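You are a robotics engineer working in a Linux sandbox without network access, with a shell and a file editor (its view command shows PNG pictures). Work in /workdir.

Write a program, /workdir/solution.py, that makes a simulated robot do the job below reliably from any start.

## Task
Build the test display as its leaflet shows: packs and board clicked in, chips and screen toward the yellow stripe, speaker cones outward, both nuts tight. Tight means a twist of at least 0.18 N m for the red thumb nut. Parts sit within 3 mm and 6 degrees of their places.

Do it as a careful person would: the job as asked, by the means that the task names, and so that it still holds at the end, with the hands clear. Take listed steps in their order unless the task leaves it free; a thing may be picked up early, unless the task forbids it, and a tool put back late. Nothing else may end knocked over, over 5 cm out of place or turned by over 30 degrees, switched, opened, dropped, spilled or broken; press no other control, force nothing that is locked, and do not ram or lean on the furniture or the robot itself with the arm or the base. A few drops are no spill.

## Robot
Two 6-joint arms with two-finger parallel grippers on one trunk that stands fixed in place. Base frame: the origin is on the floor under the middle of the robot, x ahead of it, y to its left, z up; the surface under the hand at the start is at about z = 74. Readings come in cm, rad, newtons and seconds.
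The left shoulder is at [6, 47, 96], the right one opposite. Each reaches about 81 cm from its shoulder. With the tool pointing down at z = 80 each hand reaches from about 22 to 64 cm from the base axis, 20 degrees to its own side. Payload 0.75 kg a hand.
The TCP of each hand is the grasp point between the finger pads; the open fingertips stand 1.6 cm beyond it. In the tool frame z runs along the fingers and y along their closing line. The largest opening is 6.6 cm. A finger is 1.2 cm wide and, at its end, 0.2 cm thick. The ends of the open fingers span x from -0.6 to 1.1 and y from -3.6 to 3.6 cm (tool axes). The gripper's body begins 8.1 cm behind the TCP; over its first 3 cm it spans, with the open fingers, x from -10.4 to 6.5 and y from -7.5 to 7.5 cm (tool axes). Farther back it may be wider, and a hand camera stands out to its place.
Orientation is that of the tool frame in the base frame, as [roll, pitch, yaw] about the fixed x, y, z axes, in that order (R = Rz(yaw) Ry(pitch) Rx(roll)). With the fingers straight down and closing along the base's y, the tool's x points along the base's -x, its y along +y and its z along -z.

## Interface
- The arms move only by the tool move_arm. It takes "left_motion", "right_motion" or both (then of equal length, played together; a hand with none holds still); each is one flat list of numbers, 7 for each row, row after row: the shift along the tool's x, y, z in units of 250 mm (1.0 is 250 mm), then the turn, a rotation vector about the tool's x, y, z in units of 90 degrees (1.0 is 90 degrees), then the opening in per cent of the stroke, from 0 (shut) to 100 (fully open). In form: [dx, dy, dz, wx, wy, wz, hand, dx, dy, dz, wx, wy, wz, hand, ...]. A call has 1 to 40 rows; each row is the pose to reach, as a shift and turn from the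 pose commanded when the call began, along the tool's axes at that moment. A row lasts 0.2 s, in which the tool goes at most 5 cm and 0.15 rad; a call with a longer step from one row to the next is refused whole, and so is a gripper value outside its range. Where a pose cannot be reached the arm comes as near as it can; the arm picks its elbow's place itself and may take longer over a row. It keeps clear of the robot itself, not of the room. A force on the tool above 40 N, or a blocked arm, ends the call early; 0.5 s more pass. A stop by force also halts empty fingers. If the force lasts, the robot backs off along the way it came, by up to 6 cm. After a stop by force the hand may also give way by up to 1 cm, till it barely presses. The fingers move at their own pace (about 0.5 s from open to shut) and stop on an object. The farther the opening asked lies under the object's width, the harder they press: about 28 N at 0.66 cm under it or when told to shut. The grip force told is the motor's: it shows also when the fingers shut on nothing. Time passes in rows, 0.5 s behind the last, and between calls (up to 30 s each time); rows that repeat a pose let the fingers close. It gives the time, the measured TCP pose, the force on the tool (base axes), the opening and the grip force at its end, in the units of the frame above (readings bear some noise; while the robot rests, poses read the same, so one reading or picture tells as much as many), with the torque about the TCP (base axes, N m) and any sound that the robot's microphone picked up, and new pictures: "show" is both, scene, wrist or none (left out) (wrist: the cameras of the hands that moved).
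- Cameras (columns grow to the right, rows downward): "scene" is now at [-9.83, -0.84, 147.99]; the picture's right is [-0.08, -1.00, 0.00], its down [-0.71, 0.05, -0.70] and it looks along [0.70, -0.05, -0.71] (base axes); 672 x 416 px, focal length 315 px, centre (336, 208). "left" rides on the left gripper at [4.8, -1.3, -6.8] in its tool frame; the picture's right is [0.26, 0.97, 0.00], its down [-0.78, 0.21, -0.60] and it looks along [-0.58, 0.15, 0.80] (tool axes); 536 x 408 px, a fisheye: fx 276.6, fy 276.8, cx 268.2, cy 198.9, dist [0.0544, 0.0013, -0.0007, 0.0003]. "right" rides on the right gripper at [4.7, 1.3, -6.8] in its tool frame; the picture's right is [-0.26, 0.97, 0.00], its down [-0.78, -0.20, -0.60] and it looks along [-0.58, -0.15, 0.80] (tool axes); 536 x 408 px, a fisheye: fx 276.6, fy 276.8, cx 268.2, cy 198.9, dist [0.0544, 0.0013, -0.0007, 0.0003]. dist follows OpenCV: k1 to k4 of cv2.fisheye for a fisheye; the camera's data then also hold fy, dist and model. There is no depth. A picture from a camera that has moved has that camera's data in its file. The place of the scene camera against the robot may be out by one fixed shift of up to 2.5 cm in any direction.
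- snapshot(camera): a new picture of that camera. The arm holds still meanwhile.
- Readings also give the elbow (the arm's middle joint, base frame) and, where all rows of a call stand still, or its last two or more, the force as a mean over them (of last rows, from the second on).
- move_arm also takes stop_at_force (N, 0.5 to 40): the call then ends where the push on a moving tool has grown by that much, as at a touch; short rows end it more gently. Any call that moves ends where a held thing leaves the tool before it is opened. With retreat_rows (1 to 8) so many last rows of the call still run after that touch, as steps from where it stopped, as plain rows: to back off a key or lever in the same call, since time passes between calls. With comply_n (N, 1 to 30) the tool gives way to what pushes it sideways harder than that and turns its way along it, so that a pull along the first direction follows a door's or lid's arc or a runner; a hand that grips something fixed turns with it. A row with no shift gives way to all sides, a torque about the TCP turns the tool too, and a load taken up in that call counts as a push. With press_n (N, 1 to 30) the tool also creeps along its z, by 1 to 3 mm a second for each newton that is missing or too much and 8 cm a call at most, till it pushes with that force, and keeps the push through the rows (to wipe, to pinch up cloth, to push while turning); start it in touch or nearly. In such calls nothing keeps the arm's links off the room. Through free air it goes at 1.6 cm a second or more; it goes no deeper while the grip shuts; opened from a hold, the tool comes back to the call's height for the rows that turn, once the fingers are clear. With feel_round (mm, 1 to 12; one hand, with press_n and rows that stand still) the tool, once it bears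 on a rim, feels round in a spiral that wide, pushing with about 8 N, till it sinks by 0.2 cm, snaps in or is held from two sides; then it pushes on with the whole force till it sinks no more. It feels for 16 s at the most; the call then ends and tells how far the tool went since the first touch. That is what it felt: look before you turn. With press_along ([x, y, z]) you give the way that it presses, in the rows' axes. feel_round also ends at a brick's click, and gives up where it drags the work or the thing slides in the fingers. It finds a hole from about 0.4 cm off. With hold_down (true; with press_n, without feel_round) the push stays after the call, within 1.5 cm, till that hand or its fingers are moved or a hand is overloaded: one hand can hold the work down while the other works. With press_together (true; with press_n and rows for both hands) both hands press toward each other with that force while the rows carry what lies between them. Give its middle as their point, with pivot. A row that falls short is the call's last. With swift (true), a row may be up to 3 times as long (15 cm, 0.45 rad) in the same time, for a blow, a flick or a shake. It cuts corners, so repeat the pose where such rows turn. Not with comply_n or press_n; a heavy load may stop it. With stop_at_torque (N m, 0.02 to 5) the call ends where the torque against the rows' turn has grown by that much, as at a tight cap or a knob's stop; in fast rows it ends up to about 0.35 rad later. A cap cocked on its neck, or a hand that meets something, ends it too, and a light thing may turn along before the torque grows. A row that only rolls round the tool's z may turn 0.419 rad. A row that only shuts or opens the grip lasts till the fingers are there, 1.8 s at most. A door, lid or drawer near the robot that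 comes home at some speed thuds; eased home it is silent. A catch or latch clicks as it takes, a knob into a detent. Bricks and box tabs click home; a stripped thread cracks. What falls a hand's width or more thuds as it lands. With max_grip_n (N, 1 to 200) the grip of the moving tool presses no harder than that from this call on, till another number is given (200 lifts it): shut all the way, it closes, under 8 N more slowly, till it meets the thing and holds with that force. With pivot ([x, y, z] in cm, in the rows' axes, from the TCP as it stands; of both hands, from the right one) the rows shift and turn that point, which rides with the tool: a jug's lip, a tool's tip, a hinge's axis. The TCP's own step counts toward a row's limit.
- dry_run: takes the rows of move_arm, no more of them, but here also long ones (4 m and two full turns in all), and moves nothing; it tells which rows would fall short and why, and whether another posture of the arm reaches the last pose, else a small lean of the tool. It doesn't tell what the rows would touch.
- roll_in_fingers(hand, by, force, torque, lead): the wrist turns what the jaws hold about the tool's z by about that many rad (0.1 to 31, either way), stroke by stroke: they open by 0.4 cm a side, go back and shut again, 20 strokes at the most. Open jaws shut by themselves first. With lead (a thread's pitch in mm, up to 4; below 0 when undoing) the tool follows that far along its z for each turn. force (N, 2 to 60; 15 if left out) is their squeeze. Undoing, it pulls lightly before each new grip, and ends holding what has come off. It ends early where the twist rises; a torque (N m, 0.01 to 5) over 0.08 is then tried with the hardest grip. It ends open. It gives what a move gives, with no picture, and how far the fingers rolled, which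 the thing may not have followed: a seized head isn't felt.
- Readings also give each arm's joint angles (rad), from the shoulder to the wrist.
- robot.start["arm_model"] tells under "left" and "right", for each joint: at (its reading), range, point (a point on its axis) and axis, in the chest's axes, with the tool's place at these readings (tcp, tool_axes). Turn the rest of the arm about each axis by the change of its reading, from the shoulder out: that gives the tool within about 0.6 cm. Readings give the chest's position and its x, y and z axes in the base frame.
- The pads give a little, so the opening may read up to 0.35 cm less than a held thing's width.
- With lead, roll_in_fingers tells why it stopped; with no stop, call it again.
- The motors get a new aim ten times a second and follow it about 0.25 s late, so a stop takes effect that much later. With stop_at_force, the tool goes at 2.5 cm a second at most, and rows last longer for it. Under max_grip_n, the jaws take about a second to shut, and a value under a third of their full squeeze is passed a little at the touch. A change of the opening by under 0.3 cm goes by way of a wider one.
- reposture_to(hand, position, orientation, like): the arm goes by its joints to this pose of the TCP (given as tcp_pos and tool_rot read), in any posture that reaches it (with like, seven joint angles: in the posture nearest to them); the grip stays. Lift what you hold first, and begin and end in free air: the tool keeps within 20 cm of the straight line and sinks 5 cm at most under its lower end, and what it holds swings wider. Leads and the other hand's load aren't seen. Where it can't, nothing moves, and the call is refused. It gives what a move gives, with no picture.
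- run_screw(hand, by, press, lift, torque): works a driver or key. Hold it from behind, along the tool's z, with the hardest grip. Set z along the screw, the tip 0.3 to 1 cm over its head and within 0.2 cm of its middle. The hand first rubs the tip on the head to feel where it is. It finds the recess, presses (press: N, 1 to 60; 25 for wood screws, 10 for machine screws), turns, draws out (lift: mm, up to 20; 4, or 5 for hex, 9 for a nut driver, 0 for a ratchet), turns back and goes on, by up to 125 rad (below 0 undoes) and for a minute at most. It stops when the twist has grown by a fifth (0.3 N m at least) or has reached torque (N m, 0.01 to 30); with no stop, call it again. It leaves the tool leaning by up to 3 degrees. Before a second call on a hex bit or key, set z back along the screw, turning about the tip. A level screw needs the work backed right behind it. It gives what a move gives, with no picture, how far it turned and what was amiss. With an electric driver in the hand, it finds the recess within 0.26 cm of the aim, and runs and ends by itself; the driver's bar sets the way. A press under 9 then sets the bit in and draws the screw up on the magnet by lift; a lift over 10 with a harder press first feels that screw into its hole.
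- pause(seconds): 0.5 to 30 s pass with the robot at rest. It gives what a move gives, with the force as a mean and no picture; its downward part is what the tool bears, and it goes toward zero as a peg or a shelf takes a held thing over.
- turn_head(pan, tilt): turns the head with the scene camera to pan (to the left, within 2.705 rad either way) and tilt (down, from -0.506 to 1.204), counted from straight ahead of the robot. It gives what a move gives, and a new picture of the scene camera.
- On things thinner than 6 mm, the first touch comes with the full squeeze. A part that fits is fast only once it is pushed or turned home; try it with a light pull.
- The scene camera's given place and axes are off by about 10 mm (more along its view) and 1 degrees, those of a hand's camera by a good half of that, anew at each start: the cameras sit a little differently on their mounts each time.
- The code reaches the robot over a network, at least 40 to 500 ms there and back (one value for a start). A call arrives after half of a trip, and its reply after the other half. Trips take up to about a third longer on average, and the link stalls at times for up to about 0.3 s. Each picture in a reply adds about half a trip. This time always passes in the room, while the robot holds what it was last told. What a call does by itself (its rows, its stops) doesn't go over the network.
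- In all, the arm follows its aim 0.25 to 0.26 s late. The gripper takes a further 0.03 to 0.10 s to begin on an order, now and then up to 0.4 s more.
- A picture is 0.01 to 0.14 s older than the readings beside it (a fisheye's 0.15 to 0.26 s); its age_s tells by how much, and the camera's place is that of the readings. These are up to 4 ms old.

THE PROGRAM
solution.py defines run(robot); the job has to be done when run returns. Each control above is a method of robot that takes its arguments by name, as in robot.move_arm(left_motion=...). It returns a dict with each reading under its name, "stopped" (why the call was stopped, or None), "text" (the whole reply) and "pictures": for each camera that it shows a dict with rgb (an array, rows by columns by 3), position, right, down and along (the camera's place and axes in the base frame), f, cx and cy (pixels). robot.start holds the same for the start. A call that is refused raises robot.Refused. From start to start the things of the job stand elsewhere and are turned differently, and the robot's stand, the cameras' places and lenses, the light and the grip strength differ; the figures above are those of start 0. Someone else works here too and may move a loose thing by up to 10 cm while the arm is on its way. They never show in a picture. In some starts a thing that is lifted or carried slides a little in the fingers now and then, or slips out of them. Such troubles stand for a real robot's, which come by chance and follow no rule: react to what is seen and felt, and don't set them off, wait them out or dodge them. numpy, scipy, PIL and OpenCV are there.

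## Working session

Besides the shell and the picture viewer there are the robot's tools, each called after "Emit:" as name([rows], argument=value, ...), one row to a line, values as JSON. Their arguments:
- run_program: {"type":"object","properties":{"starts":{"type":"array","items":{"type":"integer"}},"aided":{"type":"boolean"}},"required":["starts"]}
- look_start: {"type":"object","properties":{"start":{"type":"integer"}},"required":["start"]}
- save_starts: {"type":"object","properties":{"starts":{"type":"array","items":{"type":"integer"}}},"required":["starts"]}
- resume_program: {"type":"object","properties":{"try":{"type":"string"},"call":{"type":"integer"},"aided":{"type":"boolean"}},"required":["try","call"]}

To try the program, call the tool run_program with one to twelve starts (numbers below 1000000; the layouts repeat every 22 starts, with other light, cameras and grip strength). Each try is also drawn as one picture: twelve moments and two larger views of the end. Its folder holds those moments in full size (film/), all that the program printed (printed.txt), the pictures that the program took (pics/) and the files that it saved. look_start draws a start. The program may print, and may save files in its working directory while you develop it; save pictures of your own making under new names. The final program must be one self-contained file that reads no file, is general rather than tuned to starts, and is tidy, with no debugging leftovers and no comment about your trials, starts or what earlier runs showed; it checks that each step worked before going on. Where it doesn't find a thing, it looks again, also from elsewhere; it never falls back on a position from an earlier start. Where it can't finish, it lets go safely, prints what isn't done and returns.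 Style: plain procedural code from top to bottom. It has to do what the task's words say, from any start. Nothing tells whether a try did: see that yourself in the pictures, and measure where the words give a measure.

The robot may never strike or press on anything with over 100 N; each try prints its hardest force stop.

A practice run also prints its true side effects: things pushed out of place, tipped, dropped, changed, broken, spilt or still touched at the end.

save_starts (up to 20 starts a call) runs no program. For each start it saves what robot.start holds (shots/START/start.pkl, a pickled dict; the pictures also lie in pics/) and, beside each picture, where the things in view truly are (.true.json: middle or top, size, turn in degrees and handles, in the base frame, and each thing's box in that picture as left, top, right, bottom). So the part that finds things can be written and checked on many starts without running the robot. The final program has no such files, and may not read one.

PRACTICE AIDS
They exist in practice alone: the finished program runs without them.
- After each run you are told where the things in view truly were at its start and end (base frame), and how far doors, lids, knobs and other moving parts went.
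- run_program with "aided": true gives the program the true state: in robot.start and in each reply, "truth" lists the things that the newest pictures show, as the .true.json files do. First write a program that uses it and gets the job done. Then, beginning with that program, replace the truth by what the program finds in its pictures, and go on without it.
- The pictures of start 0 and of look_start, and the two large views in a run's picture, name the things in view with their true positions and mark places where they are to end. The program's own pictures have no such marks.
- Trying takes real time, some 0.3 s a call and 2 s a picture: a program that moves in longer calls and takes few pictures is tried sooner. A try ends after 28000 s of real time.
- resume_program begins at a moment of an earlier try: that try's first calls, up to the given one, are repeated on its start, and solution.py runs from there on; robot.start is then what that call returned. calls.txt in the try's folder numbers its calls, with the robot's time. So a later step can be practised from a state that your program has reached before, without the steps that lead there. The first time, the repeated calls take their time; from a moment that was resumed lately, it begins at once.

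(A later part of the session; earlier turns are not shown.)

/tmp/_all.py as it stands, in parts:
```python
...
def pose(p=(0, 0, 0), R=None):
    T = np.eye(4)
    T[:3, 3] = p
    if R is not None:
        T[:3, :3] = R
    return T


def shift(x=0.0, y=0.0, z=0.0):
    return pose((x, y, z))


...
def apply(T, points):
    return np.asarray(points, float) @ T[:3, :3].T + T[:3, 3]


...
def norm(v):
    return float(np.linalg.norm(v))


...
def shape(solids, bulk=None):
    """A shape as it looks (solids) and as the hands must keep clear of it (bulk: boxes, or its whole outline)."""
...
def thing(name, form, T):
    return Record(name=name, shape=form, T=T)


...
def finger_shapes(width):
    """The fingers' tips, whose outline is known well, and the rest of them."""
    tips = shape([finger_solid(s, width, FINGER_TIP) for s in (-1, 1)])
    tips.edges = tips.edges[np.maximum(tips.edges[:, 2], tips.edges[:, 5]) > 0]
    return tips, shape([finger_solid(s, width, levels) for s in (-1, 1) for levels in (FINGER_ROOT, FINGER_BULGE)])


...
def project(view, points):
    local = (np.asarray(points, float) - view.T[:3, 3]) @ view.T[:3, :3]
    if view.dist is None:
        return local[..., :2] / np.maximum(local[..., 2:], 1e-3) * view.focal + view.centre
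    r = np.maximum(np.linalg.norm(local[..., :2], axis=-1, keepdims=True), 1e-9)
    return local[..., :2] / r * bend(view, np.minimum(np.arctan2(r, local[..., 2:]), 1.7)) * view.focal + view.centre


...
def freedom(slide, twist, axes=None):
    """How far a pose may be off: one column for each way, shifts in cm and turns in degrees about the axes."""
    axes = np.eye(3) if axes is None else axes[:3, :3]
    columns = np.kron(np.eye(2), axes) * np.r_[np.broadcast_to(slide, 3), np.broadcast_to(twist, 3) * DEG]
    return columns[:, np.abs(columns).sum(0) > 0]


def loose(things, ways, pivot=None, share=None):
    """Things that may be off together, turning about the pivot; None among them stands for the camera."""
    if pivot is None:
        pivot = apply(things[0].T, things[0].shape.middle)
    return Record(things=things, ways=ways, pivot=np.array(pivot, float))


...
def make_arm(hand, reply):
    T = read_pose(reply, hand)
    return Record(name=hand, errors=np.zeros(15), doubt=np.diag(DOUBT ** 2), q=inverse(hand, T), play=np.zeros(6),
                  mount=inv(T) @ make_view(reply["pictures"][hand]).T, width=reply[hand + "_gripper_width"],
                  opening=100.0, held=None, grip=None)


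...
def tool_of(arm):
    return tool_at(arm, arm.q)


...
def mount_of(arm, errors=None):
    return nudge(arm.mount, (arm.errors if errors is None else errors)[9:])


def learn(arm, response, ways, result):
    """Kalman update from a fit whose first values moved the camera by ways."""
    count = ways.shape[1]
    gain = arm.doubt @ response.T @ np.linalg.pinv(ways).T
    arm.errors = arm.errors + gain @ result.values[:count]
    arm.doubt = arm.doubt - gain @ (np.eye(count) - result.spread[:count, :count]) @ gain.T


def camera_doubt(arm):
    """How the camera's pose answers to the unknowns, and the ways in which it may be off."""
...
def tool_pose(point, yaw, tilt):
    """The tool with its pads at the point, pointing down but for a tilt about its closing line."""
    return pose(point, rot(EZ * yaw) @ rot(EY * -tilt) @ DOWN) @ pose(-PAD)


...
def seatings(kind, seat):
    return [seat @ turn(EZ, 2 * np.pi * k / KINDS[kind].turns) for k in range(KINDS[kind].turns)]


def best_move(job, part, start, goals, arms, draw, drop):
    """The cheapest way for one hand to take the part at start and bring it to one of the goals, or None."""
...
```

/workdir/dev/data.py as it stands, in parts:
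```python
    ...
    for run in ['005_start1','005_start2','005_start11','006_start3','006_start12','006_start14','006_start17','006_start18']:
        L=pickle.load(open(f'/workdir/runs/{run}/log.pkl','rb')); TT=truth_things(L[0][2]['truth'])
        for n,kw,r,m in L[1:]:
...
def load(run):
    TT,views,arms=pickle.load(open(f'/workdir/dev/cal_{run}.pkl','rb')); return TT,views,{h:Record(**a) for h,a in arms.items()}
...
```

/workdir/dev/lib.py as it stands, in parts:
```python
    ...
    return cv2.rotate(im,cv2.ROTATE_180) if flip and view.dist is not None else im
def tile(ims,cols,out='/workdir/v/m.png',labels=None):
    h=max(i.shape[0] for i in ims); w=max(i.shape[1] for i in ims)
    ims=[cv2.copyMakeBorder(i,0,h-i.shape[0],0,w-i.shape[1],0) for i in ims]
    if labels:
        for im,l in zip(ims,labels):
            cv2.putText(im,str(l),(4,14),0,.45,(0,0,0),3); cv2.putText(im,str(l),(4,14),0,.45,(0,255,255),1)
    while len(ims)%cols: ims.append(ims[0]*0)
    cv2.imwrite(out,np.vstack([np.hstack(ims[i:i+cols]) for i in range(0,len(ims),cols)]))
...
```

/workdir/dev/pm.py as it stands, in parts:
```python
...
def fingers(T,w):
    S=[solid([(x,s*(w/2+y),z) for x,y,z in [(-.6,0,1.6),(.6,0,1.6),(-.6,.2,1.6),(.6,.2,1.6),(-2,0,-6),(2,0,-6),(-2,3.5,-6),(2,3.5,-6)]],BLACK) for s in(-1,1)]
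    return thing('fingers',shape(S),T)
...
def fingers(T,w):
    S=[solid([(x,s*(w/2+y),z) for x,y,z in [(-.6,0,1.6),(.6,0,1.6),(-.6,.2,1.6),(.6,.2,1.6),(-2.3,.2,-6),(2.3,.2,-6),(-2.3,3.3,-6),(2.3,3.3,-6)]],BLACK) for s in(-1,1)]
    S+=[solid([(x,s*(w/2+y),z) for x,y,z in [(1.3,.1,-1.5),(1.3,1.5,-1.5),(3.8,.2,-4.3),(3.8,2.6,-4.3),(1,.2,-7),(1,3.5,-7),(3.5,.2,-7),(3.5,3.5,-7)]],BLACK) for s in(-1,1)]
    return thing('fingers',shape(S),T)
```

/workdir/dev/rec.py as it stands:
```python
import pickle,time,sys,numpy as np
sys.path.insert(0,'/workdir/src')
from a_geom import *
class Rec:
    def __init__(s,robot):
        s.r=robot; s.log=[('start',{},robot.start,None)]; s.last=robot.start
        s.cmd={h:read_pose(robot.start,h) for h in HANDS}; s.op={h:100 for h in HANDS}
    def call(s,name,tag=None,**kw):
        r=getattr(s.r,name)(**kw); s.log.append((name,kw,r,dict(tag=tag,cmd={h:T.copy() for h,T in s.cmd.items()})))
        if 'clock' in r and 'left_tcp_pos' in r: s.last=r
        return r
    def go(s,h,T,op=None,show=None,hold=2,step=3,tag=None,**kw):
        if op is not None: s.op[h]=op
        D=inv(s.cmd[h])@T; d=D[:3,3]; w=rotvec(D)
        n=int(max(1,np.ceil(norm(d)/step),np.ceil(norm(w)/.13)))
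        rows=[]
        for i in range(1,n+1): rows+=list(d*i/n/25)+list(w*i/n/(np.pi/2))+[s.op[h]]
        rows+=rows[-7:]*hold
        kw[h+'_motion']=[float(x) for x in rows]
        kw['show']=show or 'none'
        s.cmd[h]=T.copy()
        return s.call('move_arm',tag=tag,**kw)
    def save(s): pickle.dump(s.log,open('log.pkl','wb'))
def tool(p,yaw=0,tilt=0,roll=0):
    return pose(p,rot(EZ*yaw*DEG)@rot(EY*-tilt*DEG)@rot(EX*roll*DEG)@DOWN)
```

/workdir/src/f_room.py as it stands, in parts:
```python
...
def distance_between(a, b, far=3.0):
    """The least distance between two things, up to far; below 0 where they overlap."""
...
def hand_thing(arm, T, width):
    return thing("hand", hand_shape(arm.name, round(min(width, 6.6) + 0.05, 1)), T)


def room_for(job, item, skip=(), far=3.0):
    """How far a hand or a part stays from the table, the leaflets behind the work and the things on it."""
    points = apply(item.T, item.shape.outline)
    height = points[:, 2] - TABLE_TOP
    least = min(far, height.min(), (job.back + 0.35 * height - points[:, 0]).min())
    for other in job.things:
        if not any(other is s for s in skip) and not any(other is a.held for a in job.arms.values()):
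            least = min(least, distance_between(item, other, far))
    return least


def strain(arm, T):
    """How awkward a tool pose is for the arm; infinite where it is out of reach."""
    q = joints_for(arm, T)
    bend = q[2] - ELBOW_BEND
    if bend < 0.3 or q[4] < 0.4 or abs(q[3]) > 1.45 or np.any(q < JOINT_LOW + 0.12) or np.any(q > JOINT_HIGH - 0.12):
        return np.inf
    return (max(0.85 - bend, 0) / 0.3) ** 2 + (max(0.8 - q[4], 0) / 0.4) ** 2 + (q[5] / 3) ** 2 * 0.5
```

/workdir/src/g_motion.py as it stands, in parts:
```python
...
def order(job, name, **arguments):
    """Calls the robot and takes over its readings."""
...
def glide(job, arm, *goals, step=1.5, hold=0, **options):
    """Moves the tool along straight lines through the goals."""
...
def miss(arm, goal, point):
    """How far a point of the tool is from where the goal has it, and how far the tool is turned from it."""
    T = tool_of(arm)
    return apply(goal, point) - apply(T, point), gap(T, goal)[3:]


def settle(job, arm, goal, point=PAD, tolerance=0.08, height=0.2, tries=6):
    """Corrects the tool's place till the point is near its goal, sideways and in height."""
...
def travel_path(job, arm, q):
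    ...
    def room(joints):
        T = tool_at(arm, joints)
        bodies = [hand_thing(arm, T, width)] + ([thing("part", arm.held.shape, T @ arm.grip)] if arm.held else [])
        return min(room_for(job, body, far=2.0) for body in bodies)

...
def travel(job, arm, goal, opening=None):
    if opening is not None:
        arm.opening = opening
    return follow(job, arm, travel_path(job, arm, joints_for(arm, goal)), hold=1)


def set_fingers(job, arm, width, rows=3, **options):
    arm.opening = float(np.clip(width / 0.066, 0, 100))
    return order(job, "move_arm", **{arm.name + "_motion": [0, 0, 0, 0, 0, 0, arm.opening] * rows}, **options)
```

```bash
cd /workdir && cat > src/i_look.py <<'E'


# ----------------------------------------------------------------------------------------------
# Looking with the hands' cameras
# ----------------------------------------------------------------------------------------------
BACKDROP = thing("backdrop", shape([box((-50, 50), (-50, 50), (30, 31), GREY, False),
                                    box((-31, -30), (-50, 50), (-50, 50), GREY, False)]), np.eye(4))


def other_arm(job, arm):
    return job.arms["left" if arm.name == "right" else "right"]


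def take_view(job, arm):
    view = make_view(order(job, "snapshot", camera=arm.name)["pictures"][arm.name])
    other = other_arm(job, arm)
    view.T, view.arm = tool_of(arm) @ mount_of(arm), arm
    view.fingers = [thing("fingers", form, tool_of(arm)) for form in finger_shapes(round(arm.width, 2))]
    view.hands = view.fingers + [hand_thing(other, tool_of(other), other.width)]
    return view


def fit_in(job, view, wanted, groups, search=4):
    """A fit with all that is known to be in the way."""
    others = [t for t in job.things if not any(t is w for w in wanted)]
    result = fit(view, wanted, others + view.hands + [TABLE], groups, search)
    show(job, view, wanted, others + view.hands + [TABLE], result)
    return result


def learn_mount(view):
    """Refines the camera's mount from the outline of the empty fingers."""
    arm, response = view.arm, np.eye(15)[9:]
    ways = np.linalg.cholesky(arm.doubt[9:, 9:] + np.diag(np.r_[[0.015] * 3, [0.1 * DEG] * 3] ** 2))
    view.T = mount_of(arm)
    tips = thing("fingers", view.fingers[0].shape, np.eye(4))
    result = fit(view, [tips], [BACKDROP], [loose([view], ways, view.T[:3, 3])], 6)
    trace("mount", arm.name, result.score, result.count, ways @ result.values * [10, 10, 10, 57, 57, 57])
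    if result.score > 0.55:
        learn(arm, response, ways, result)
    view.T = tool_of(arm) @ mount_of(arm)
    for item in view.fingers:
        item.T = tool_of(arm)
    return result.score > 0.55


def register(job, view):
    """Sets the camera by the base and learns from it; tells whether the base was seen."""
    arm, before = view.arm, view.T
    response, ways = camera_doubt(arm)
    riders = view.fingers + ([arm.held] if arm.held else [])
    starts = [item.T for item in riders]
    wanted = [job.base] + [t for t in job.seated if t.name != "post"]
    result = fit_in(job, view, wanted, [loose([view] + riders, ways, view.T[:3, 3])], 6 if norm(ways[:3]) > 0.4 else 2)
    seen = result.score > 0.45 and result.count > 100
    trace("register", arm.name, result.score, result.count, gap(before, view.T) * [10, 10, 10, 57, 57, 57])
    if seen:
        learn(arm, response, ways, result)
    else:
        view.T = before
        for item, T in zip(riders, starts):
            item.T = T
    return seen


def narrowed(ways, result):
    """What is left of a thing's freedom after a fit that moved it by its last values."""
    count = ways.shape[1]
    return ways @ np.linalg.cholesky(result.spread[-count:, -count:])


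def viewpoint(arm, target, distance, swing, dip):
    """The tool's pose with the camera looking at the target, from the shoulder's side but for the swing."""
    azimuth = np.arctan2(*(target - SHOULDER[arm.name])[1::-1]) + swing * DEG * SIDE[arm.name]
    along = rot(EZ * azimuth) @ rot(EY * dip * DEG) @ EX
    right = rot(EZ * azimuth) @ EY
    return pose(target - along * distance, np.column_stack([right, np.cross(along, right), along])) @ inv(mount_of(arm))


def look_from(job, arm, target, distance, swing, dip, avoid=(), margin=2.5):
    """Brings the camera to the free viewpoint that comes nearest to the wish; tells whether there was one."""
    wishes = itertools.product((0, 3, 6, 10, 15), (0, 15, -15, 30, -30), (0, 8, -8, 16, -16, 25))
    for further, aside, steeper in sorted(wishes, key=lambda w: (w[0] / 5) ** 2 + (w[1] / 20) ** 2 + (w[2] / 10) ** 2):
        T = viewpoint(arm, np.asarray(target, float), distance + further, swing + aside, min(dip + steeper, 88))
        hand = hand_thing(arm, T, 6.6)
        if strain(arm, T) < 3 and room_for(job, hand, arm=arm) >= margin \
                and all(distance_between(hand, other, 4.0) >= 4.0 for other in avoid):
            travel(job, arm, T, 100)
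            return True
    return False


def park(job, arm):
    s = SIDE[arm.name]
    travel(job, arm, tool_pose((24, -s * 36, 103), s * 25 * DEG, 10 * DEG), 100)


def calibrate(job, arm):
    """Learns the arm's errors from views of the base; tells whether enough of them were good."""
    good = 0
    for distance, swing, dip in ((32, -25, 50), (27, 25, 65), (27, 0, 35), (25, -45, 65), (28, 40, 45), (30, -10, 60)):
        if good < 4 and look_from(job, arm, apply(job.base.T, (0, 0, 5)), distance, swing, dip):
            view = take_view(job, arm)
            if good < 2:
                learn_mount(view)
            good += register(job, view)
    return good >= 3
E
python3 - <<'E'
s=open('/workdir/src/f_room.py').read()
s=s.replace('''def room_for(job, item, skip=(), far=3.0):
    """How far a hand or a part stays from the table, the leaflets behind the work and the things on it."""''','''def room_for(job, item, skip=(), far=3.0, arm=None):
    """How far a hand or a part stays from the table, the leaflets behind the work, the things and arm's other hand."""''')
s=s.replace('''            least = min(least, distance_between(item, other, far))
    return least''','''            least = min(least, distance_between(item, other, far))
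    if arm:
        other = other_arm(job, arm)
        least = min(least, distance_between(item, hand_thing(other, tool_of(other), other.width), far))
    return least''')
open('/workdir/src/f_room.py','w').write(s)
s=open('/workdir/src/g_motion.py').read()
s=s.replace("room_for(job, body, far=2.0)","room_for(job, body, far=2.0, arm=arm)")
open('/workdir/src/g_motion.py','w').write(s)
E
cat > dev/shim.py <<'E'


# ======================= DEV SHIM =======================
import os, pickle, time, json, sys
np.set_printoptions(precision=2, suppress=True, linewidth=220)
DEV = Record(calls=0, clock=0.0, shown=0, t0=time.time(), pic=None, start=int(os.getcwd().split('start')[-1].split('_')[0]) if 'start' in os.getcwd() else -1, quiet=False, truth={})
def fmt(a):
    if isinstance(a, (float, np.floating)): return '%.2f' % a
    if isinstance(a, np.ndarray): return '[' + ' '.join('%.2f' % x if abs(x) < 10 else '%.1f' % x for x in a.ravel()) + ']'
    return str(a)
def trace(*a):
    print('%d %.0fs' % (DEV.calls, DEV.clock), *[fmt(x) for x in a], flush=True)
def show(job, view, wanted, others, result):
    if DEV.quiet: return
    os.makedirs('fits', exist_ok=True); DEV.shown += 1
    m = getattr(result, 'marks', None); px = np.zeros((0, 2)); q = np.zeros(0)
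    if m is not None:
        F = np.array([i.T for i in wanted])[m.owner]; px = project(view, np.einsum('nij,nj->ni', F[:, :3, :3], m.local) + F[:, :3, 3]); q = result.quality
    name = 'fits/%04d_%04d_%s.pkl' % (DEV.calls, DEV.shown, wanted[0].name)
    pickle.dump(dict(px=px.astype(np.float32), q=q.astype(np.float32), score=result.score, count=result.count, T=view.T, pic=getattr(view, 'file', None), centre=project(view, apply(wanted[0].T, wanted[0].shape.middle)),
                     wanted=[(t.name, t.T) for t in wanted], others=[(t.name, t.T) for t in others], arm=getattr(getattr(view, 'arm', None), 'name', 'scene'), widths={h: a.width for h, a in job.arms.items()}), open(name, 'wb'))
_make_view = make_view
def make_view(picture):
    view = _make_view(picture); view.file = picture.get('file'); return view
def _wrap(robot):
    def method(name):
        def go(**kw):
            reply = getattr(robot, name)(**kw)
            DEV.calls += 1; DEV.clock = reply.get('clock', DEV.clock)
            for cam, p in reply.get('pictures', {}).items():
                os.makedirs('fits', exist_ok=True); p['file'] = os.path.abspath('fits/pic_%04d_%s.pkl' % (DEV.calls, cam)); pickle.dump(p, open(p['file'], 'wb'))
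            if 'truth' in reply: DEV.truth = reply['truth']
            odd = {k: v for k, v in kw.items() if not k.endswith('_motion')}
            with open('log.txt', 'a') as f: f.write('#%d %s %s rows=%s\n%s\n' % (DEV.calls, name, odd, [len(v) // 7 for k, v in kw.items() if k.endswith('_motion')], reply['text']))
            if reply.get('stopped'): trace('STOPPED', reply['stopped'])
            return reply
        return go
    return Record(start=robot.start, Refused=robot.Refused, **{n: method(n) for n in 'move_arm snapshot dry_run roll_in_fingers reposture_to pause turn_head'.split()})
def checkpoint(job, label):
    robot, job.robot = job.robot, None
    pickle.dump((job, DEV.calls), open('state_%04d.pkl' % DEV.calls, 'wb')); job.robot = robot
    trace('CHECKPOINT', label, 'real %.0f cpu %.0f' % (time.time() - DEV.t0, time.process_time()))
def restore(path, robot):
    job, DEV.calls = pickle.load(open(path, 'rb')); job.robot = robot
    for t in job.things: t.shape = SHAPES.get(t.name, t.shape)
    return job
NAMES = {'screen panel': 'screen', 'back wall': 'wall', 'display lid': 'lid', 'slotted post': 'post', 'speaker plate': 'speaker', 'driver board': 'board', 'battery pack': 'pack', 'red thumb nut': 'nut', 'display base': 'base', 'post board': 'tray', 'panel rack': 'rack'}
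def true_things(tr):
    out = []
    for x in tr:
        n = NAMES.get(x['name'])
        if n:
            c = x['centre']; T = pose([c[0], c[1], c[2] - x['size'][2] / 2 if n not in ('tray', 'rack', 'base') else 74], rot(EZ * (x['yaw'] + 90) * DEG))
            out.append(thing(n, SHAPES[n], T @ (shift(x=-.32) if n == 'speaker' else shift(x=.1) if n == 'board' else np.eye(4)))); out[-1].tilt = x['tilt']
    return out
E
cat > build.py <<'E'
#!/usr/bin/env python3
"""build.py final | build.py dev/expN.py"""
import sys,glob,re
src=''.join(open(f).read() for f in sorted(glob.glob('/workdir/src/[a-z]_*.py')))
if sys.argv[1]=='final':
    src=''.join(l for l in src.splitlines(True) if not re.match(r'\s*(trace|show|checkpoint)\(',l))
else:
    src+=open('/workdir/dev/shim.py').read()+'\n'+open(sys.argv[1]).read()
    if len(sys.argv)>2: src+='\n'+'\n'.join(sys.argv[2:])+'\n'
compile(src,'solution.py','exec'); open('/workdir/solution.py','w').write(src); print(len(src.splitlines()),'lines')
E
cat > fv.py <<'E'
#!/usr/bin/env python3
"""fv.py RUN cols scale crop(0|px) sel...   sel = call number or glob on the fit's name; -n no marks"""
import sys,glob,pickle,cv2,numpy as np,os
args=[a for a in sys.argv[1:] if a!='-n']; marks='-n' not in sys.argv
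run,cols,scale,crop=args[0],int(args[1]),float(args[2]),int(args[3]); ims=[]
for sel in args[4:]:
    if ':' in sel: run,sel=sel.split(':')
    d0=sorted(glob.glob(f'/workdir/runs/{run}*'))[0] if not os.path.isdir(f'/workdir/runs/{run}') else f'/workdir/runs/{run}'
    if sel[0]=='p': files=sorted(glob.glob(f'{d0}/fits/pic_{int(sel[1:]):04d}_*'))
    else:
        n,_,k=sel.partition('_'); files=sorted(glob.glob(f'{d0}/fits/{int(n):04d}_*{k}*.pkl' if n.isdigit() else f'{d0}/fits/[0-9]*{sel}*.pkl'))
        if n.isdigit(): files=files[-1:]
    for f in files:
        d=pickle.load(open(f,'rb')); p=d if 'rgb' in d else pickle.load(open(d['pic'],'rb'))
        im=cv2.resize((255*(p['rgb']/255)**.75).astype(np.uint8)[...,::-1],None,fx=scale,fy=scale,interpolation=cv2.INTER_CUBIC if scale>=1 else cv2.INTER_AREA)
        if marks:
            for px,q in zip(d.get('px',[]),d.get('q',[])): cv2.circle(im,tuple(int(x) for x in np.rint(((px+.5)*scale-.5)*16)),int(16*.4*min(scale,2.2)),(0,255,0) if q>.4 else (255,0,255),-1,cv2.LINE_AA,4)
        if crop: im=cv2.getRectSubPix(im,(crop,crop),tuple(float(round(x*scale)) for x in d.get('centre',(268,150))))
        if p.get('dist') is not None: im=cv2.rotate(im,cv2.ROTATE_180)
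        l=os.path.basename(d0)[4:].replace('start','s')+' '+os.path.basename(f)[:-4]+(' %.2f %d'%(d['score'],d['count']) if 'score' in d else '')
        cv2.putText(im,l,(4,14),0,.45,(0,0,0),3); cv2.putText(im,l,(4,14),0,.45,(0,255,255),1); ims.append(im)
h=max(i.shape[0] for i in ims); w=max(i.shape[1] for i in ims)
ims=[cv2.copyMakeBorder(i,0,h-i.shape[0],0,w-i.shape[1],0) for i in ims]
while len(ims)%cols: ims.append(ims[0]*0)
cv2.imwrite('/workdir/v/m.png',np.vstack([np.hstack(ims[i:i+cols]) for i in range(0,len(ims),cols)])); print(len(ims),'tiles')
E
cat > src/k_skills.py <<'E'


# ----------------------------------------------------------------------------------------------
# Taking a part and putting it in
# ----------------------------------------------------------------------------------------------
def refine(job, view, part, ways, search=4):
    """Fits one part within its freedom; gives what is left of that, or None where the part was not seen."""
    before = part.T
    result = fit_in(job, view, [part], [loose([part], ways)], search)
    trace("refine", part.name, view.arm.name, result.score, result.count, gap(before, part.T) * [10, 10, 10, 57, 57, 57])
    if result.score > 0.35 and result.count > 15:
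        return narrowed(ways, result)
    part.T = before
    return None


def take(job, part, move):
    arm, grip, kind = move.arm, move.grip, KINDS[part.name]
    travel(job, arm, shift(z=kind.depth + 2.5) @ part.T @ grip.T, 100)
    view = take_view(job, arm)
    register(job, view)
    refine(job, view, part, freedom([0.4, 0.4, 0.1], [0.5, 3 if part.name == "board" else 0.5, 2], part.T))
    part.T = tool_of(arm) @ mount_of(arm) @ inv(view.T) @ part.T
    set_fingers(job, arm, grip.width + 1.0, 1)
    glide(job, arm, shift(z=kind.depth + 0.6) @ part.T @ grip.T)
    settle(job, arm, shift(z=kind.depth + 0.6) @ part.T @ grip.T, tolerance=0.15, height=0.4)
    glide(job, arm, part.T @ grip.T, step=0.7)
    settle(job, arm, part.T @ grip.T, tolerance=0.1, height=0.15)
    set_fingers(job, arm, 0, 4)
    trace("gripped", arm.width, miss(arm, part.T @ grip.T, PAD)[0] * 10)
    arm.held, arm.grip = part, inv(tool_of(arm)) @ part.T
    glide(job, arm, shift(z=kind.draw + 0.5) @ tool_of(arm), step=0.7, hold=1)
    trace("lifted", arm.width)
    return True


def measure_held(job, arm, ways):
    part = arm.held
    for looker in (other_arm(job, arm), arm):
        view = take_view(job, looker)
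        placed = part.T
        register(job, view)
        part.T = placed
        left = refine(job, view, part, ways)
        ways = ways if left is None else left
    arm.grip = inv(tool_of(arm)) @ part.T
    return ways


def press(job, arm, force, rows=3, **options):
    along = [float(v) for v in -tool_of(arm)[2, :3]]
    return order(job, "move_arm", **{arm.name + "_motion": [0, 0, 0, 0, 0, 0, arm.opening] * rows}, press_n=force,
                 press_along=along, **options)


def align(job, arm, goal):
    part = arm.held
    ways = freedom([0.25, 0.1, 0.25], [1.0, 3.0, 1.0], tool_of(arm))
    for attempt in range(3):
        settle(job, arm, goal @ inv(arm.grip), arm.grip[:3, 3])
        before = arm.grip
        measure_held(job, arm, ways)
        off = gap(part.T, goal)
        trace("align", attempt, off * [10, 10, 10, 57, 57, 57], "grip moved", gap(before, arm.grip) * [10, 10, 10, 57, 57, 57])
        if norm(off[:2]) < 0.1 and norm(off[3:]) < 0.6 * DEG:
            return True
        ways = freedom(0.08, 0.6)
    return False


def let_go(job, arm, width, rise):
    set_fingers(job, arm, width + 0.6)
    arm.held = None
    glide(job, arm, shift(z=rise) @ tool_of(arm), step=1.0)
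E
cat > dev/exp1.py <<'E'
RESUME=None; ONLY=None; UNTIL=99
def sounds(r): return [l for l in r['text'].splitlines() if not l.startswith(('left_','right_','chest','head','clock'))]
def put(job, arm, part, move):
    kind=KINDS[part.name]; goal=move.goal; above=shift(z=kind.drop+0.5)@goal
    travel(job, arm, shift(z=1.2)@above@inv(arm.grip))
    glide(job, arm, above@inv(arm.grip), step=0.5)
    align(job, arm, above)
    checkpoint(job,'aligned')
    def where(tag): trace(tag, gap(goal,part.T)*[10,10,10,57,57,57], 'w',arm.width)
    r=press(job, arm, 10, feel_round=3); where('felt'); trace(sounds(r))
    for k in range(3):
        if part.T[2,3]-goal[2,3]<0.2: break
        r=press(job, arm, 15 if k else 10, feel_round=3); where('felt again'); trace(sounds(r))
    if part.name in('pack','board'):
        r=press(job, arm, 25, rows=8); where('pressed'); trace(sounds(r))
    measure_held(job, arm, freedom(.2,1.5)); where('seen')
    let_go(job, arm, move.grip.width, kind.depth+2.5)
    view=take_view(job, other_arm(job,arm)); register(job,view); refine(job,view,part,freedom(.15,1.)); where('released')
def run(robot):
    robot=_wrap(robot)
    if RESUME: job=restore(RESUME,robot)
    else:
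        job=Record(robot=robot,arms={h:make_arm(h,robot.start) for h in HANDS},things=[],seated=[],done=[],back=200)
        for arm in job.arms.values(): park(job,arm)
        r=order(job,'turn_head',pan=0.,tilt=.9)
        job.things=true_things(r['truth']); job.base=[t for t in job.things if t.name=='base'][0]; job.back=job.base.T[0,3]+22
        for n,m in(('rack','screen'),('tray','post')):
            if not any(t.name==n for t in job.things): trace('no',n)
        for arm in job.arms.values():
            trace('calibrated',calibrate(job,arm)); park(job,arm)
        checkpoint(job,'calibrated')
    for k,(label,kind,p,yaw) in enumerate(SEATS):
        if label in job.done or (ONLY and kind not in ONLY) or k>=UNTIL: continue
        seat=job.base.T@pose(p,rot(EZ*yaw*DEG)); K=KINDS[kind]
        c=[(best_move(job,t,t.T,seatings(kind,seat),job.arms.values(),K.draw+1,K.drop),t) for t in job.things if t.name==kind and t.tilt<10 and not any(t is d for d in job.seated)]
        c=[x for x in c if x[0]]
        if not c: trace('SKIP',label); continue
        move,part=min(c,key=lambda x:x[0].cost); arm=move.arm
        trace('PART',label,arm.name,'tilt',np.arccos(-move.grip.T[2,2])/DEG,'cost',move.cost)
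        avoid=[hand_thing(arm,shift(z=z)@T@move.grip.T,6.6) for T in(part.T,move.goal) for z in(0,5,K.drop+2)]
        entry=apply(move.goal,(0,0,K.drop*.8+2))
        if not look_from(job,other_arm(job,arm),entry,22,0,30,avoid): trace('no watch'); park(job,other_arm(job,arm))
        take(job,part,move); put(job,arm,part,move)
        job.seated.append(part); job.done.append(label); checkpoint(job,label)
E
python3 build.py dev/exp1.py "UNTIL=5"
```

```text
1182 lines
```

Emit:
run_program(starts=[1,2], aided=true)

```text
start 1: the program crashed; ended at 9 s after 3 calls; force stops 0; side effects: none; picture: runs/007_start1/film.png
truly, at the start (base frame, cm): screen panel middle [31.6, 23.0, 78.6], turned -93.0 degrees; back wall middle [52.6, 21.8, 78.6], turned -93.0 degrees; display lid middle [56.3, -1.8, 76.7], turned -113.0 degrees; slotted post middle [51.9, -16.8, 78.8], turned -88.0 degrees; slotted post middle [52.2, -23.8, 78.8], turned -88.0 degrees; slotted post middle [57.4, -16.6, 78.8], turned -88.0 degrees; slotted post middle [57.7, -23.6, 78.8], turned -88.0 degrees; speaker plate middle [46.1, 26.2, 78.6], turned -93.0 degrees; speaker plate middle [45.7, 18.1, 78.6], turned -93.0 degrees; driver board middle [38.3, 22.6, 77.9], turned -93.0 degrees; battery pack middle [44.4, -16.9, 77.9], turned -88.0 degrees; red thumb nut middle [38.3, -19.3, 75.3], turned -13.0 degrees; battery pack middle [44.7, -24.1, 77.9], turned -88.0 degrees; red thumb nut middle [39.2, -26.3, 75.3], turned -139.0 degrees; display base middle [40.5, 0.5, 79.8], turned -90.0 degrees; post board middle [47.1, -20.4, 75.2], turned -88.0 degrees
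truly, at the end (base frame, cm): screen panel middle [31.6, 23.0, 78.6], turned -93.0 degrees; back wall middle [52.6, 21.8, 78.6], turned -93.0 degrees; display lid middle [56.3, -1.8, 76.7], turned -113.0 degrees; slotted post middle [51.9, -16.8, 78.8], turned -88.0 degrees; slotted post middle [52.2, -23.8, 78.8], turned -88.0 degrees; slotted post middle [57.4, -16.6, 78.8], turned -88.0 degrees; slotted post middle [57.7, -23.6, 78.8], turned -88.0 degrees; speaker plate middle [46.1, 26.2, 78.6], turned -93.0 degrees; speaker plate middle [45.7, 18.1, 78.6], turned -93.0 degrees; driver board middle [38.3, 22.6, 77.9], turned -93.0 degrees; battery pack middle [44.4, -16.9, 77.9], turned -88.0 degrees; red thumb nut middle [38.3, -19.3, 75.3], turned -13.0 degrees; battery pack middle [44.7, -24.1, 77.9], turned -88.0 degrees; red thumb nut middle [39.2, -26.3, 75.3], turned -139.0 degrees; clean filter middle [36.0, 39.7, 77.1], turned 90.0 degrees; hood nut middle [43.5, 54.2, 88.9], turned -90.0 degrees
Traceback (most recent call last):
  File "solution.py", line 1162, in run
    job.things=true_things(r['truth']); job.base=[t for t in job.things if t.name=='base'][0]; job.back=job.base.T[0,3]+22
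                                                 ~~~~~~~~~~~~~~~~~~~~~~~~~~~~~~~~~~~~~~~~~^^^
IndexError: list index out of range

start 2: the program crashed; ended at 8 s after 3 calls; force stops 0; side effects: none; picture: runs/007_start2/film.png
truly, at the start (base frame, cm): screen panel middle [30.6, 19.4, 78.6], turned -92.0 degrees; back wall middle [51.6, 18.8, 78.6], turned -92.0 degrees; display lid middle [56.5, 0.5, 76.7], turned -78.0 degrees; slotted post middle [53.1, -15.2, 78.8], turned -85.0 degrees; slotted post middle [53.8, -22.1, 78.8], turned -85.0 degrees; slotted post middle [58.6, -14.7, 78.8], turned -85.0 degrees; slotted post middle [59.3, -21.6, 78.8], turned -85.0 degrees; speaker plate middle [45.1, 23.1, 78.6], turned -92.0 degrees; speaker plate middle [44.9, 14.9, 78.6], turned -92.0 degrees; driver board middle [37.4, 19.2, 77.9], turned -92.0 degrees; battery pack middle [45.6, -15.8, 77.9], turned -85.0 degrees; red thumb nut middle [39.0, -15.3, 75.3], turned 102.0 degrees; battery pack middle [46.3, -23.0, 77.9], turned -85.0 degrees; red thumb nut middle [39.3, -23.5, 75.3], turned 95.0 degrees; display base middle [40.5, 0.5, 79.8], turned -90.0 degrees; panel rack middle [41.1, 19.1, 74.8], turned -92.0 degrees
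truly, at the end (base frame, cm): screen panel middle [30.6, 19.4, 78.6], turned -92.0 degrees; back wall middle [51.6, 18.8, 78.6], turned -92.0 degrees; display lid middle [56.5, 0.5, 76.7], turned -78.0 degrees; slotted post middle [53.1, -15.2, 78.8], turned -85.0 degrees; slotted post middle [53.8, -22.1, 78.8], turned -85.0 degrees; slotted post middle [58.6, -14.7, 78.8], turned -85.0 degrees; slotted post middle [59.3, -21.6, 78.8], turned -85.0 degrees; speaker plate middle [45.1, 23.1, 78.6], turned -92.0 degrees; speaker plate middle [44.9, 14.9, 78.6], turned -92.0 degrees; driver board middle [37.4, 19.2, 77.9], turned -92.0 degrees; battery pack middle [45.6, -15.8, 77.9], turned -85.0 degrees; red thumb nut middle [39.0, -15.3, 75.3], turned 102.0 degrees; battery pack middle [46.3, -23.0, 77.9], turned -85.0 degrees; red thumb nut middle [39.3, -23.5, 75.3], turned 95.0 degrees; clean filter middle [36.0, 39.7, 77.1], turned 90.0 degrees; hood nut middle [43.5, 54.2, 88.9], turned -90.0 degrees
Traceback (most recent call last):
  File "solution.py", line 1162, in run
    job.things=true_things(r['truth']); job.base=[t for t in job.things if t.name=='base'][0]; job.back=job.base.T[0,3]+22
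                                                 ~~~~~~~~~~~~~~~~~~~~~~~~~~~~~~~~~~~~~~~~~^^^
IndexError: list index out of range
```

```bash
cd /workdir && cat >> dev/shim.py <<'E'
def seed(s):
    import glob
    tr = []
    for f in glob.glob(f'/workdir/shots/{s % 22}/**/*.true.json', recursive=True):
        for x in json.load(open(f))['things']:
            if not any(x['name'] == y['name'] and x['centre'] == y['centre'] for y in tr): tr.append(x)
    T = true_things(tr); get = lambda n: [t for t in T if t.name == n]
    def add(n, P): T.append(thing(n, SHAPES[n], pose(np.r_[P[:2, 3], 74], P[:3, :3]))); T[-1].tilt = 0
    if not get('base'): add('base', pose({8: (40.5, .5, 74), 21: (40.5, 10.5, 74)}[s % 22]))
    if not get('rack'): add('rack', get('screen')[0].T @ shift(10.5))
    if not get('tray'): add('tray', pose(np.mean([t.T[:3, 3] for t in get('post')], 0), get('post')[0].T[:3, :3]) @ shift(-7.75))
    return T
E
python3 - <<'E'
s=open('/workdir/dev/exp1.py').read()
s=s.replace("        r=order(job,'turn_head',pan=0.,tilt=.9)\n        job.things=true_things(r['truth']);","        job.things=seed(DEV.start);")
open('/workdir/dev/exp1.py','w').write(s)
E
python3 build.py dev/exp1.py "UNTIL=5"
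```

```text
1193 lines
```

Emit:
run_program(starts=[1,2])

```text
start 1: the program ran to its end; ended at 463 s after 180 calls; force stops 0; side effects: none; picture: runs/008_start1/film.png
truly, at the start (base frame, cm): screen panel middle [31.6, 23.0, 78.6], turned -93.0 degrees; back wall middle [52.6, 21.8, 78.6], turned -93.0 degrees; display lid middle [56.3, -1.8, 76.7], turned -113.0 degrees; slotted post middle [51.9, -16.8, 78.8], turned -88.0 degrees; slotted post middle [52.2, -23.8, 78.8], turned -88.0 degrees; slotted post middle [57.4, -16.6, 78.8], turned -88.0 degrees; slotted post middle [57.7, -23.6, 78.8], turned -88.0 degrees; speaker plate middle [46.1, 26.2, 78.6], turned -93.0 degrees; speaker plate middle [45.7, 18.1, 78.6], turned -93.0 degrees; driver board middle [38.3, 22.6, 77.9], turned -93.0 degrees; battery pack middle [44.4, -16.9, 77.9], turned -88.0 degrees; red thumb nut middle [38.3, -19.3, 75.3], turned -13.0 degrees; battery pack middle [44.7, -24.1, 77.9], turned -88.0 degrees; red thumb nut middle [39.2, -26.3, 75.3], turned -139.0 degrees; display base middle [40.5, 0.5, 79.8], turned -90.0 degrees; post board middle [47.1, -20.4, 75.2], turned -88.0 degrees
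truly, at the end (base frame, cm): screen panel middle [31.6, 23.0, 78.6], turned -93.0 degrees; back wall middle [52.5, 21.8, 78.6], turned -93.0 degrees; display lid middle [56.3, -1.8, 76.7], turned -113.0 degrees; slotted post middle [51.8, -16.8, 78.8], turned -88.0 degrees; slotted post middle [43.6, -6.2, 79.5], turned 1.0 degrees; slotted post middle [57.3, -16.7, 78.8], turned -88.0 degrees; slotted post middle [43.7, 7.4, 79.5], turned -89.0 degrees; speaker plate middle [46.1, 26.3, 78.6], turned -93.0 degrees; speaker plate middle [45.7, 18.1, 78.6], turned -93.0 degrees; driver board middle [35.1, 0.9, 75.7], turned -65.0 degrees; battery pack middle [41.8, 3.2, 78.6], turned -90.0 degrees; red thumb nut middle [38.2, -19.4, 75.3], turned -13.0 degrees; battery pack middle [41.8, -1.4, 78.9], turned -91.0 degrees; red thumb nut middle [39.1, -26.4, 75.3], turned -139.0 degrees; display base middle [40.7, 0.6, 79.8], turned -90.0 degrees; lid rest middle [56.3, -1.8, 74.7], turned -113.0 degrees
22 1.00 -0.03 -1.00 1.00]
168 428s register left 0.46 1211.21 [-0.34 -0.06 -0.49 -0.17 0.17 -0.05]
168 428s refine post left 0.77 92.22 [-0.59 -0.64 -1.45 0.29 0.22 -0.13]
169 428s register right 0.55 745.51 [-0.97 -0.27 -0.11 -0.11 0.14 0.09]
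169 428s refine post right 0.53 209.25 [-0.25 0.31 -0.31 -0.27 -1.02 -0.63]
169 428s align 0 [1.17 0.42 3.97 0.02 0.68 1.11] grip moved [0.47 0.72 1.71 0.89 -0.04 0.66]
169 428s settle 0 [1.17 0.42 3.97] [0.02 0.69 1.12] [-6.10 15.1 -40.0 10.6 35.2 -23.5] [1.00 -0.22 1.00 -0.03 -1.00 1.00]
170 431s settle 1 [0.66 -1.43 -1.80] [-0.09 0.32 -0.25] [-4.11 3.94 -1.06 2.87 2.09 0.25] [-1.00 1.00 -1.00 1.00 1.00 -1.00]
171 432s settle 2 [0.12 -0.48 -0.83] [0.03 0.21 -0.15] [-2.20 1.62 -0.04 2.90 0.57 0.31] [-1.00 1.00 -1.00 1.00 1.00 -1.00]
172 432s register left 0.46 1214.71 [-0.26 -0.04 -0.48 -0.13 0.14 -0.04]
172 432s refine post left 0.71 98.99 [0.31 0.23 0.55 -0.20 0.17 0.03]
173 432s register right 0.55 736.52 [-0.47 -0.21 0.18 -0.03 0.14 0.09]
173 432s refine post right 0.54 207.99 [0.05 0.03 -0.32 0.25 -0.14 -0.17]
173 432s align 1 [-0.24 -0.74 -1.07 -0.02 0.18 -0.02] grip moved [-0.30 -0.42 -0.20 -0.00 -0.05 0.14]
173 432s CHECKPOINT aligned real 659 cpu 13
174 450s felt [-0.34 -0.62 36.2 -0.26 0.89 0.65] w 1.92
174 450s ["right joints allow a turn about the tool's z of: [3.84, -2.094]", 'the right tool went since the first touch: [-0.12, -0.35, -6.55]']
175 456s STOPPED stopped in row 3 (right hand): it sank and bears again, or is held from two sides; the commanded pose is now the measured one
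175 456s felt again [-0.77 -0.68 -2.54 -0.55 0.92 0.54] w 1.92
175 456s ["right joints allow a turn about the tool's z of: [3.84, -2.094]", 'the right tool went since the first touch: [-0.03, 0.04, -3.74]', 'stopped in row 3 (right hand): it sank and bears again, or is held from two sides; the commanded pose is now the measured one']
176 456s register left 0.45 1180.37 [-0.34 -0.08 -0.44 -0.12 0.10 -0.01]
176 456s refine post left 0.70 46.38 [-0.17 0.02 0.44 -0.11 0.19 0.17]
177 456s register right 0.55 798.20 [-0.30 0.34 0.47 -0.08 0.06 0.32]
177 456s refine post right 0.42 169.91 [0.64 -1.11 0.65 -1.20 -0.59 -0.13]
177 456s seen [-0.29 -1.77 -1.44 -1.86 0.52 0.56] w 1.92
180 462s register left 0.45 1189.59 [-0.10 -0.02 -0.53 -0.11 0.09 -0.01]
180 462s refine post left 0.63 66.89 [0.40 0.31 0.94 0.78 -0.52 0.16]
180 462s released [0.11 -1.46 -0.40 -1.09 -0.01 0.71] w 2.63
180 462s CHECKPOINT back right post real 716 cpu 14

start 2: the program ran to its end; ended at 509 s after 189 calls; force stops 0; side effects: none; picture: runs/008_start2/film.png
truly, at the start (base frame, cm): screen panel middle [30.6, 19.4, 78.6], turned -92.0 degrees; back wall middle [51.6, 18.8, 78.6], turned -92.0 degrees; display lid middle [56.5, 0.5, 76.7], turned -78.0 degrees; slotted post middle [53.1, -15.2, 78.8], turned -85.0 degrees; slotted post middle [53.8, -22.1, 78.8], turned -85.0 degrees; slotted post middle [58.6, -14.7, 78.8], turned -85.0 degrees; slotted post middle [59.3, -21.6, 78.8], turned -85.0 degrees; speaker plate middle [45.1, 23.1, 78.6], turned -92.0 degrees; speaker plate middle [44.9, 14.9, 78.6], turned -92.0 degrees; driver board middle [37.4, 19.2, 77.9], turned -92.0 degrees; battery pack middle [45.6, -15.8, 77.9], turned -85.0 degrees; red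 thumb nut middle [39.0, -15.3, 75.3], turned 102.0 degrees; battery pack middle [46.3, -23.0, 77.9], turned -85.0 degrees; red thumb nut middle [39.3, -23.5, 75.3], turned 95.0 degrees; display base middle [40.5, 0.5, 79.8], turned -90.0 degrees; panel rack middle [41.1, 19.1, 74.8], turned -92.0 degrees
truly, at the end (base frame, cm): screen panel middle [30.5, 19.5, 78.6], turned -92.0 degrees; back wall middle [51.5, 18.8, 78.6], turned -92.0 degrees; display lid middle [57.0, 0.7, 76.7], turned -80.0 degrees; slotted post middle [43.8, -6.3, 79.5], turned 0.0 degrees; slotted post middle [44.3, 7.4, 80.0], turned -80.0 degrees; slotted post middle [58.5, -14.7, 78.8], turned -84.0 degrees; slotted post middle [59.2, -21.7, 78.8], turned -84.0 degrees; speaker plate middle [45.0, 23.1, 78.6], turned -92.0 degrees; speaker plate middle [44.7, 14.9, 78.6], turned -92.0 degrees; driver board middle [41.9, 1.1, 77.4], turned -91.0 degrees; battery pack middle [36.9, 2.7, 77.1], turned -90.0 degrees; red thumb nut middle [38.9, -15.4, 75.3], turned 102.0 degrees; battery pack middle [49.0, -0.6, 75.0], turned -89.0 degrees; red thumb nut middle [39.3, -23.6, 75.3], turned 96.0 degrees; display base middle [40.7, 0.4, 79.8], turned -89.0 degrees; post board middle [48.4, -19.2, 75.2], turned -84.0 degrees
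ister right 0.52 893.28 [-0.10 0.18 0.16 -0.03 0.10 -0.03]
180 476s refine post right 0.42 206.28 [-0.08 0.18 -0.25 0.15 -0.08 -0.09]
180 476s align 2 [-0.03 0.41 0.32 -0.11 0.23 0.10] grip moved [-0.16 0.17 -0.01 0.16 -0.27 0.02]
180 476s CHECKPOINT aligned real 785 cpu 15
181 481s STOPPED stopped in row 3 (right hand): it sank and bears again, or is held from two sides; the commanded pose is now the measured one
181 481s felt [2.49 8.59 87.3 2.60 -1.65 0.12] w 1.94
181 481s ["right joints allow a turn about the tool's z of: [3.84, -2.094]", 'the right tool went since the first touch: [0.02, 0.33, -1.39]', 'stopped in row 3 (right hand): it sank and bears again, or is held from two sides; the commanded pose is now the measured one']
182 488s STOPPED stopped in row 3 (right hand): it sank and bears again, or is held from two sides; the commanded pose is now the measured one
182 488s felt again [4.14 11.2 79.6 2.77 -1.83 -0.82] w 1.96
182 488s ["right joints allow a turn about the tool's z of: [3.84, -2.094]", 'the right tool went since the first touch: [0.13, 0.14, -0.73]', 'stopped in row 3 (right hand): it sank and bears again, or is held from two sides; the commanded pose is now the measured one']
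183 501s felt again [4.51 6.37 5.62 1.91 -1.59 -0.99] w 1.94
183 501s ["right joints allow a turn about the tool's z of: [3.84, -2.094]", 'the right tool went since the first touch: [0.11, -0.39, -7.38]']
184 505s STOPPED stopped in row 3 (right hand): it sank and bears again, or is held from two sides; the commanded pose is now the measured one
184 505s felt again [4.11 6.09 -7.71 1.19 -0.95 -0.78] w 1.90
184 505s ["right joints allow a turn about the tool's z of: [3.84, -2.094]", 'the right tool went since the first touch: [0.04, 0.09, -0.56]', 'stopped in row 3 (right hand): it sank and bears again, or is held from two sides; the commanded pose is now the measured one']
185 505s register left 0.44 1229.00 [-0.56 1.60 0.45 0.41 -0.02 -0.87]
185 505s refine post left 0.80 56.79 [-3.45 -3.78 0.68 -1.26 1.28 -0.33]
186 505s register right 0.51 1037.48 [-2.80 0.94 -0.38 0.12 0.21 -0.33]
186 505s refine post right 0.46 198.99 [-0.56 -0.64 4.11 -0.84 0.69 0.55]
186 505s seen [0.11 1.68 -2.93 -0.92 1.00 -0.56] w 1.90
189 509s register left 0.45 1222.94 [-0.45 1.52 0.34 0.45 -0.03 -0.90]
189 509s refine post left 0.75 84.23 [1.08 -0.25 3.15 1.16 -0.28 0.14]
189 509s released [1.43 1.61 0.21 0.30 0.61 -0.44] w 2.60
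189 509s CHECKPOINT back right post real 846 cpu 16
```

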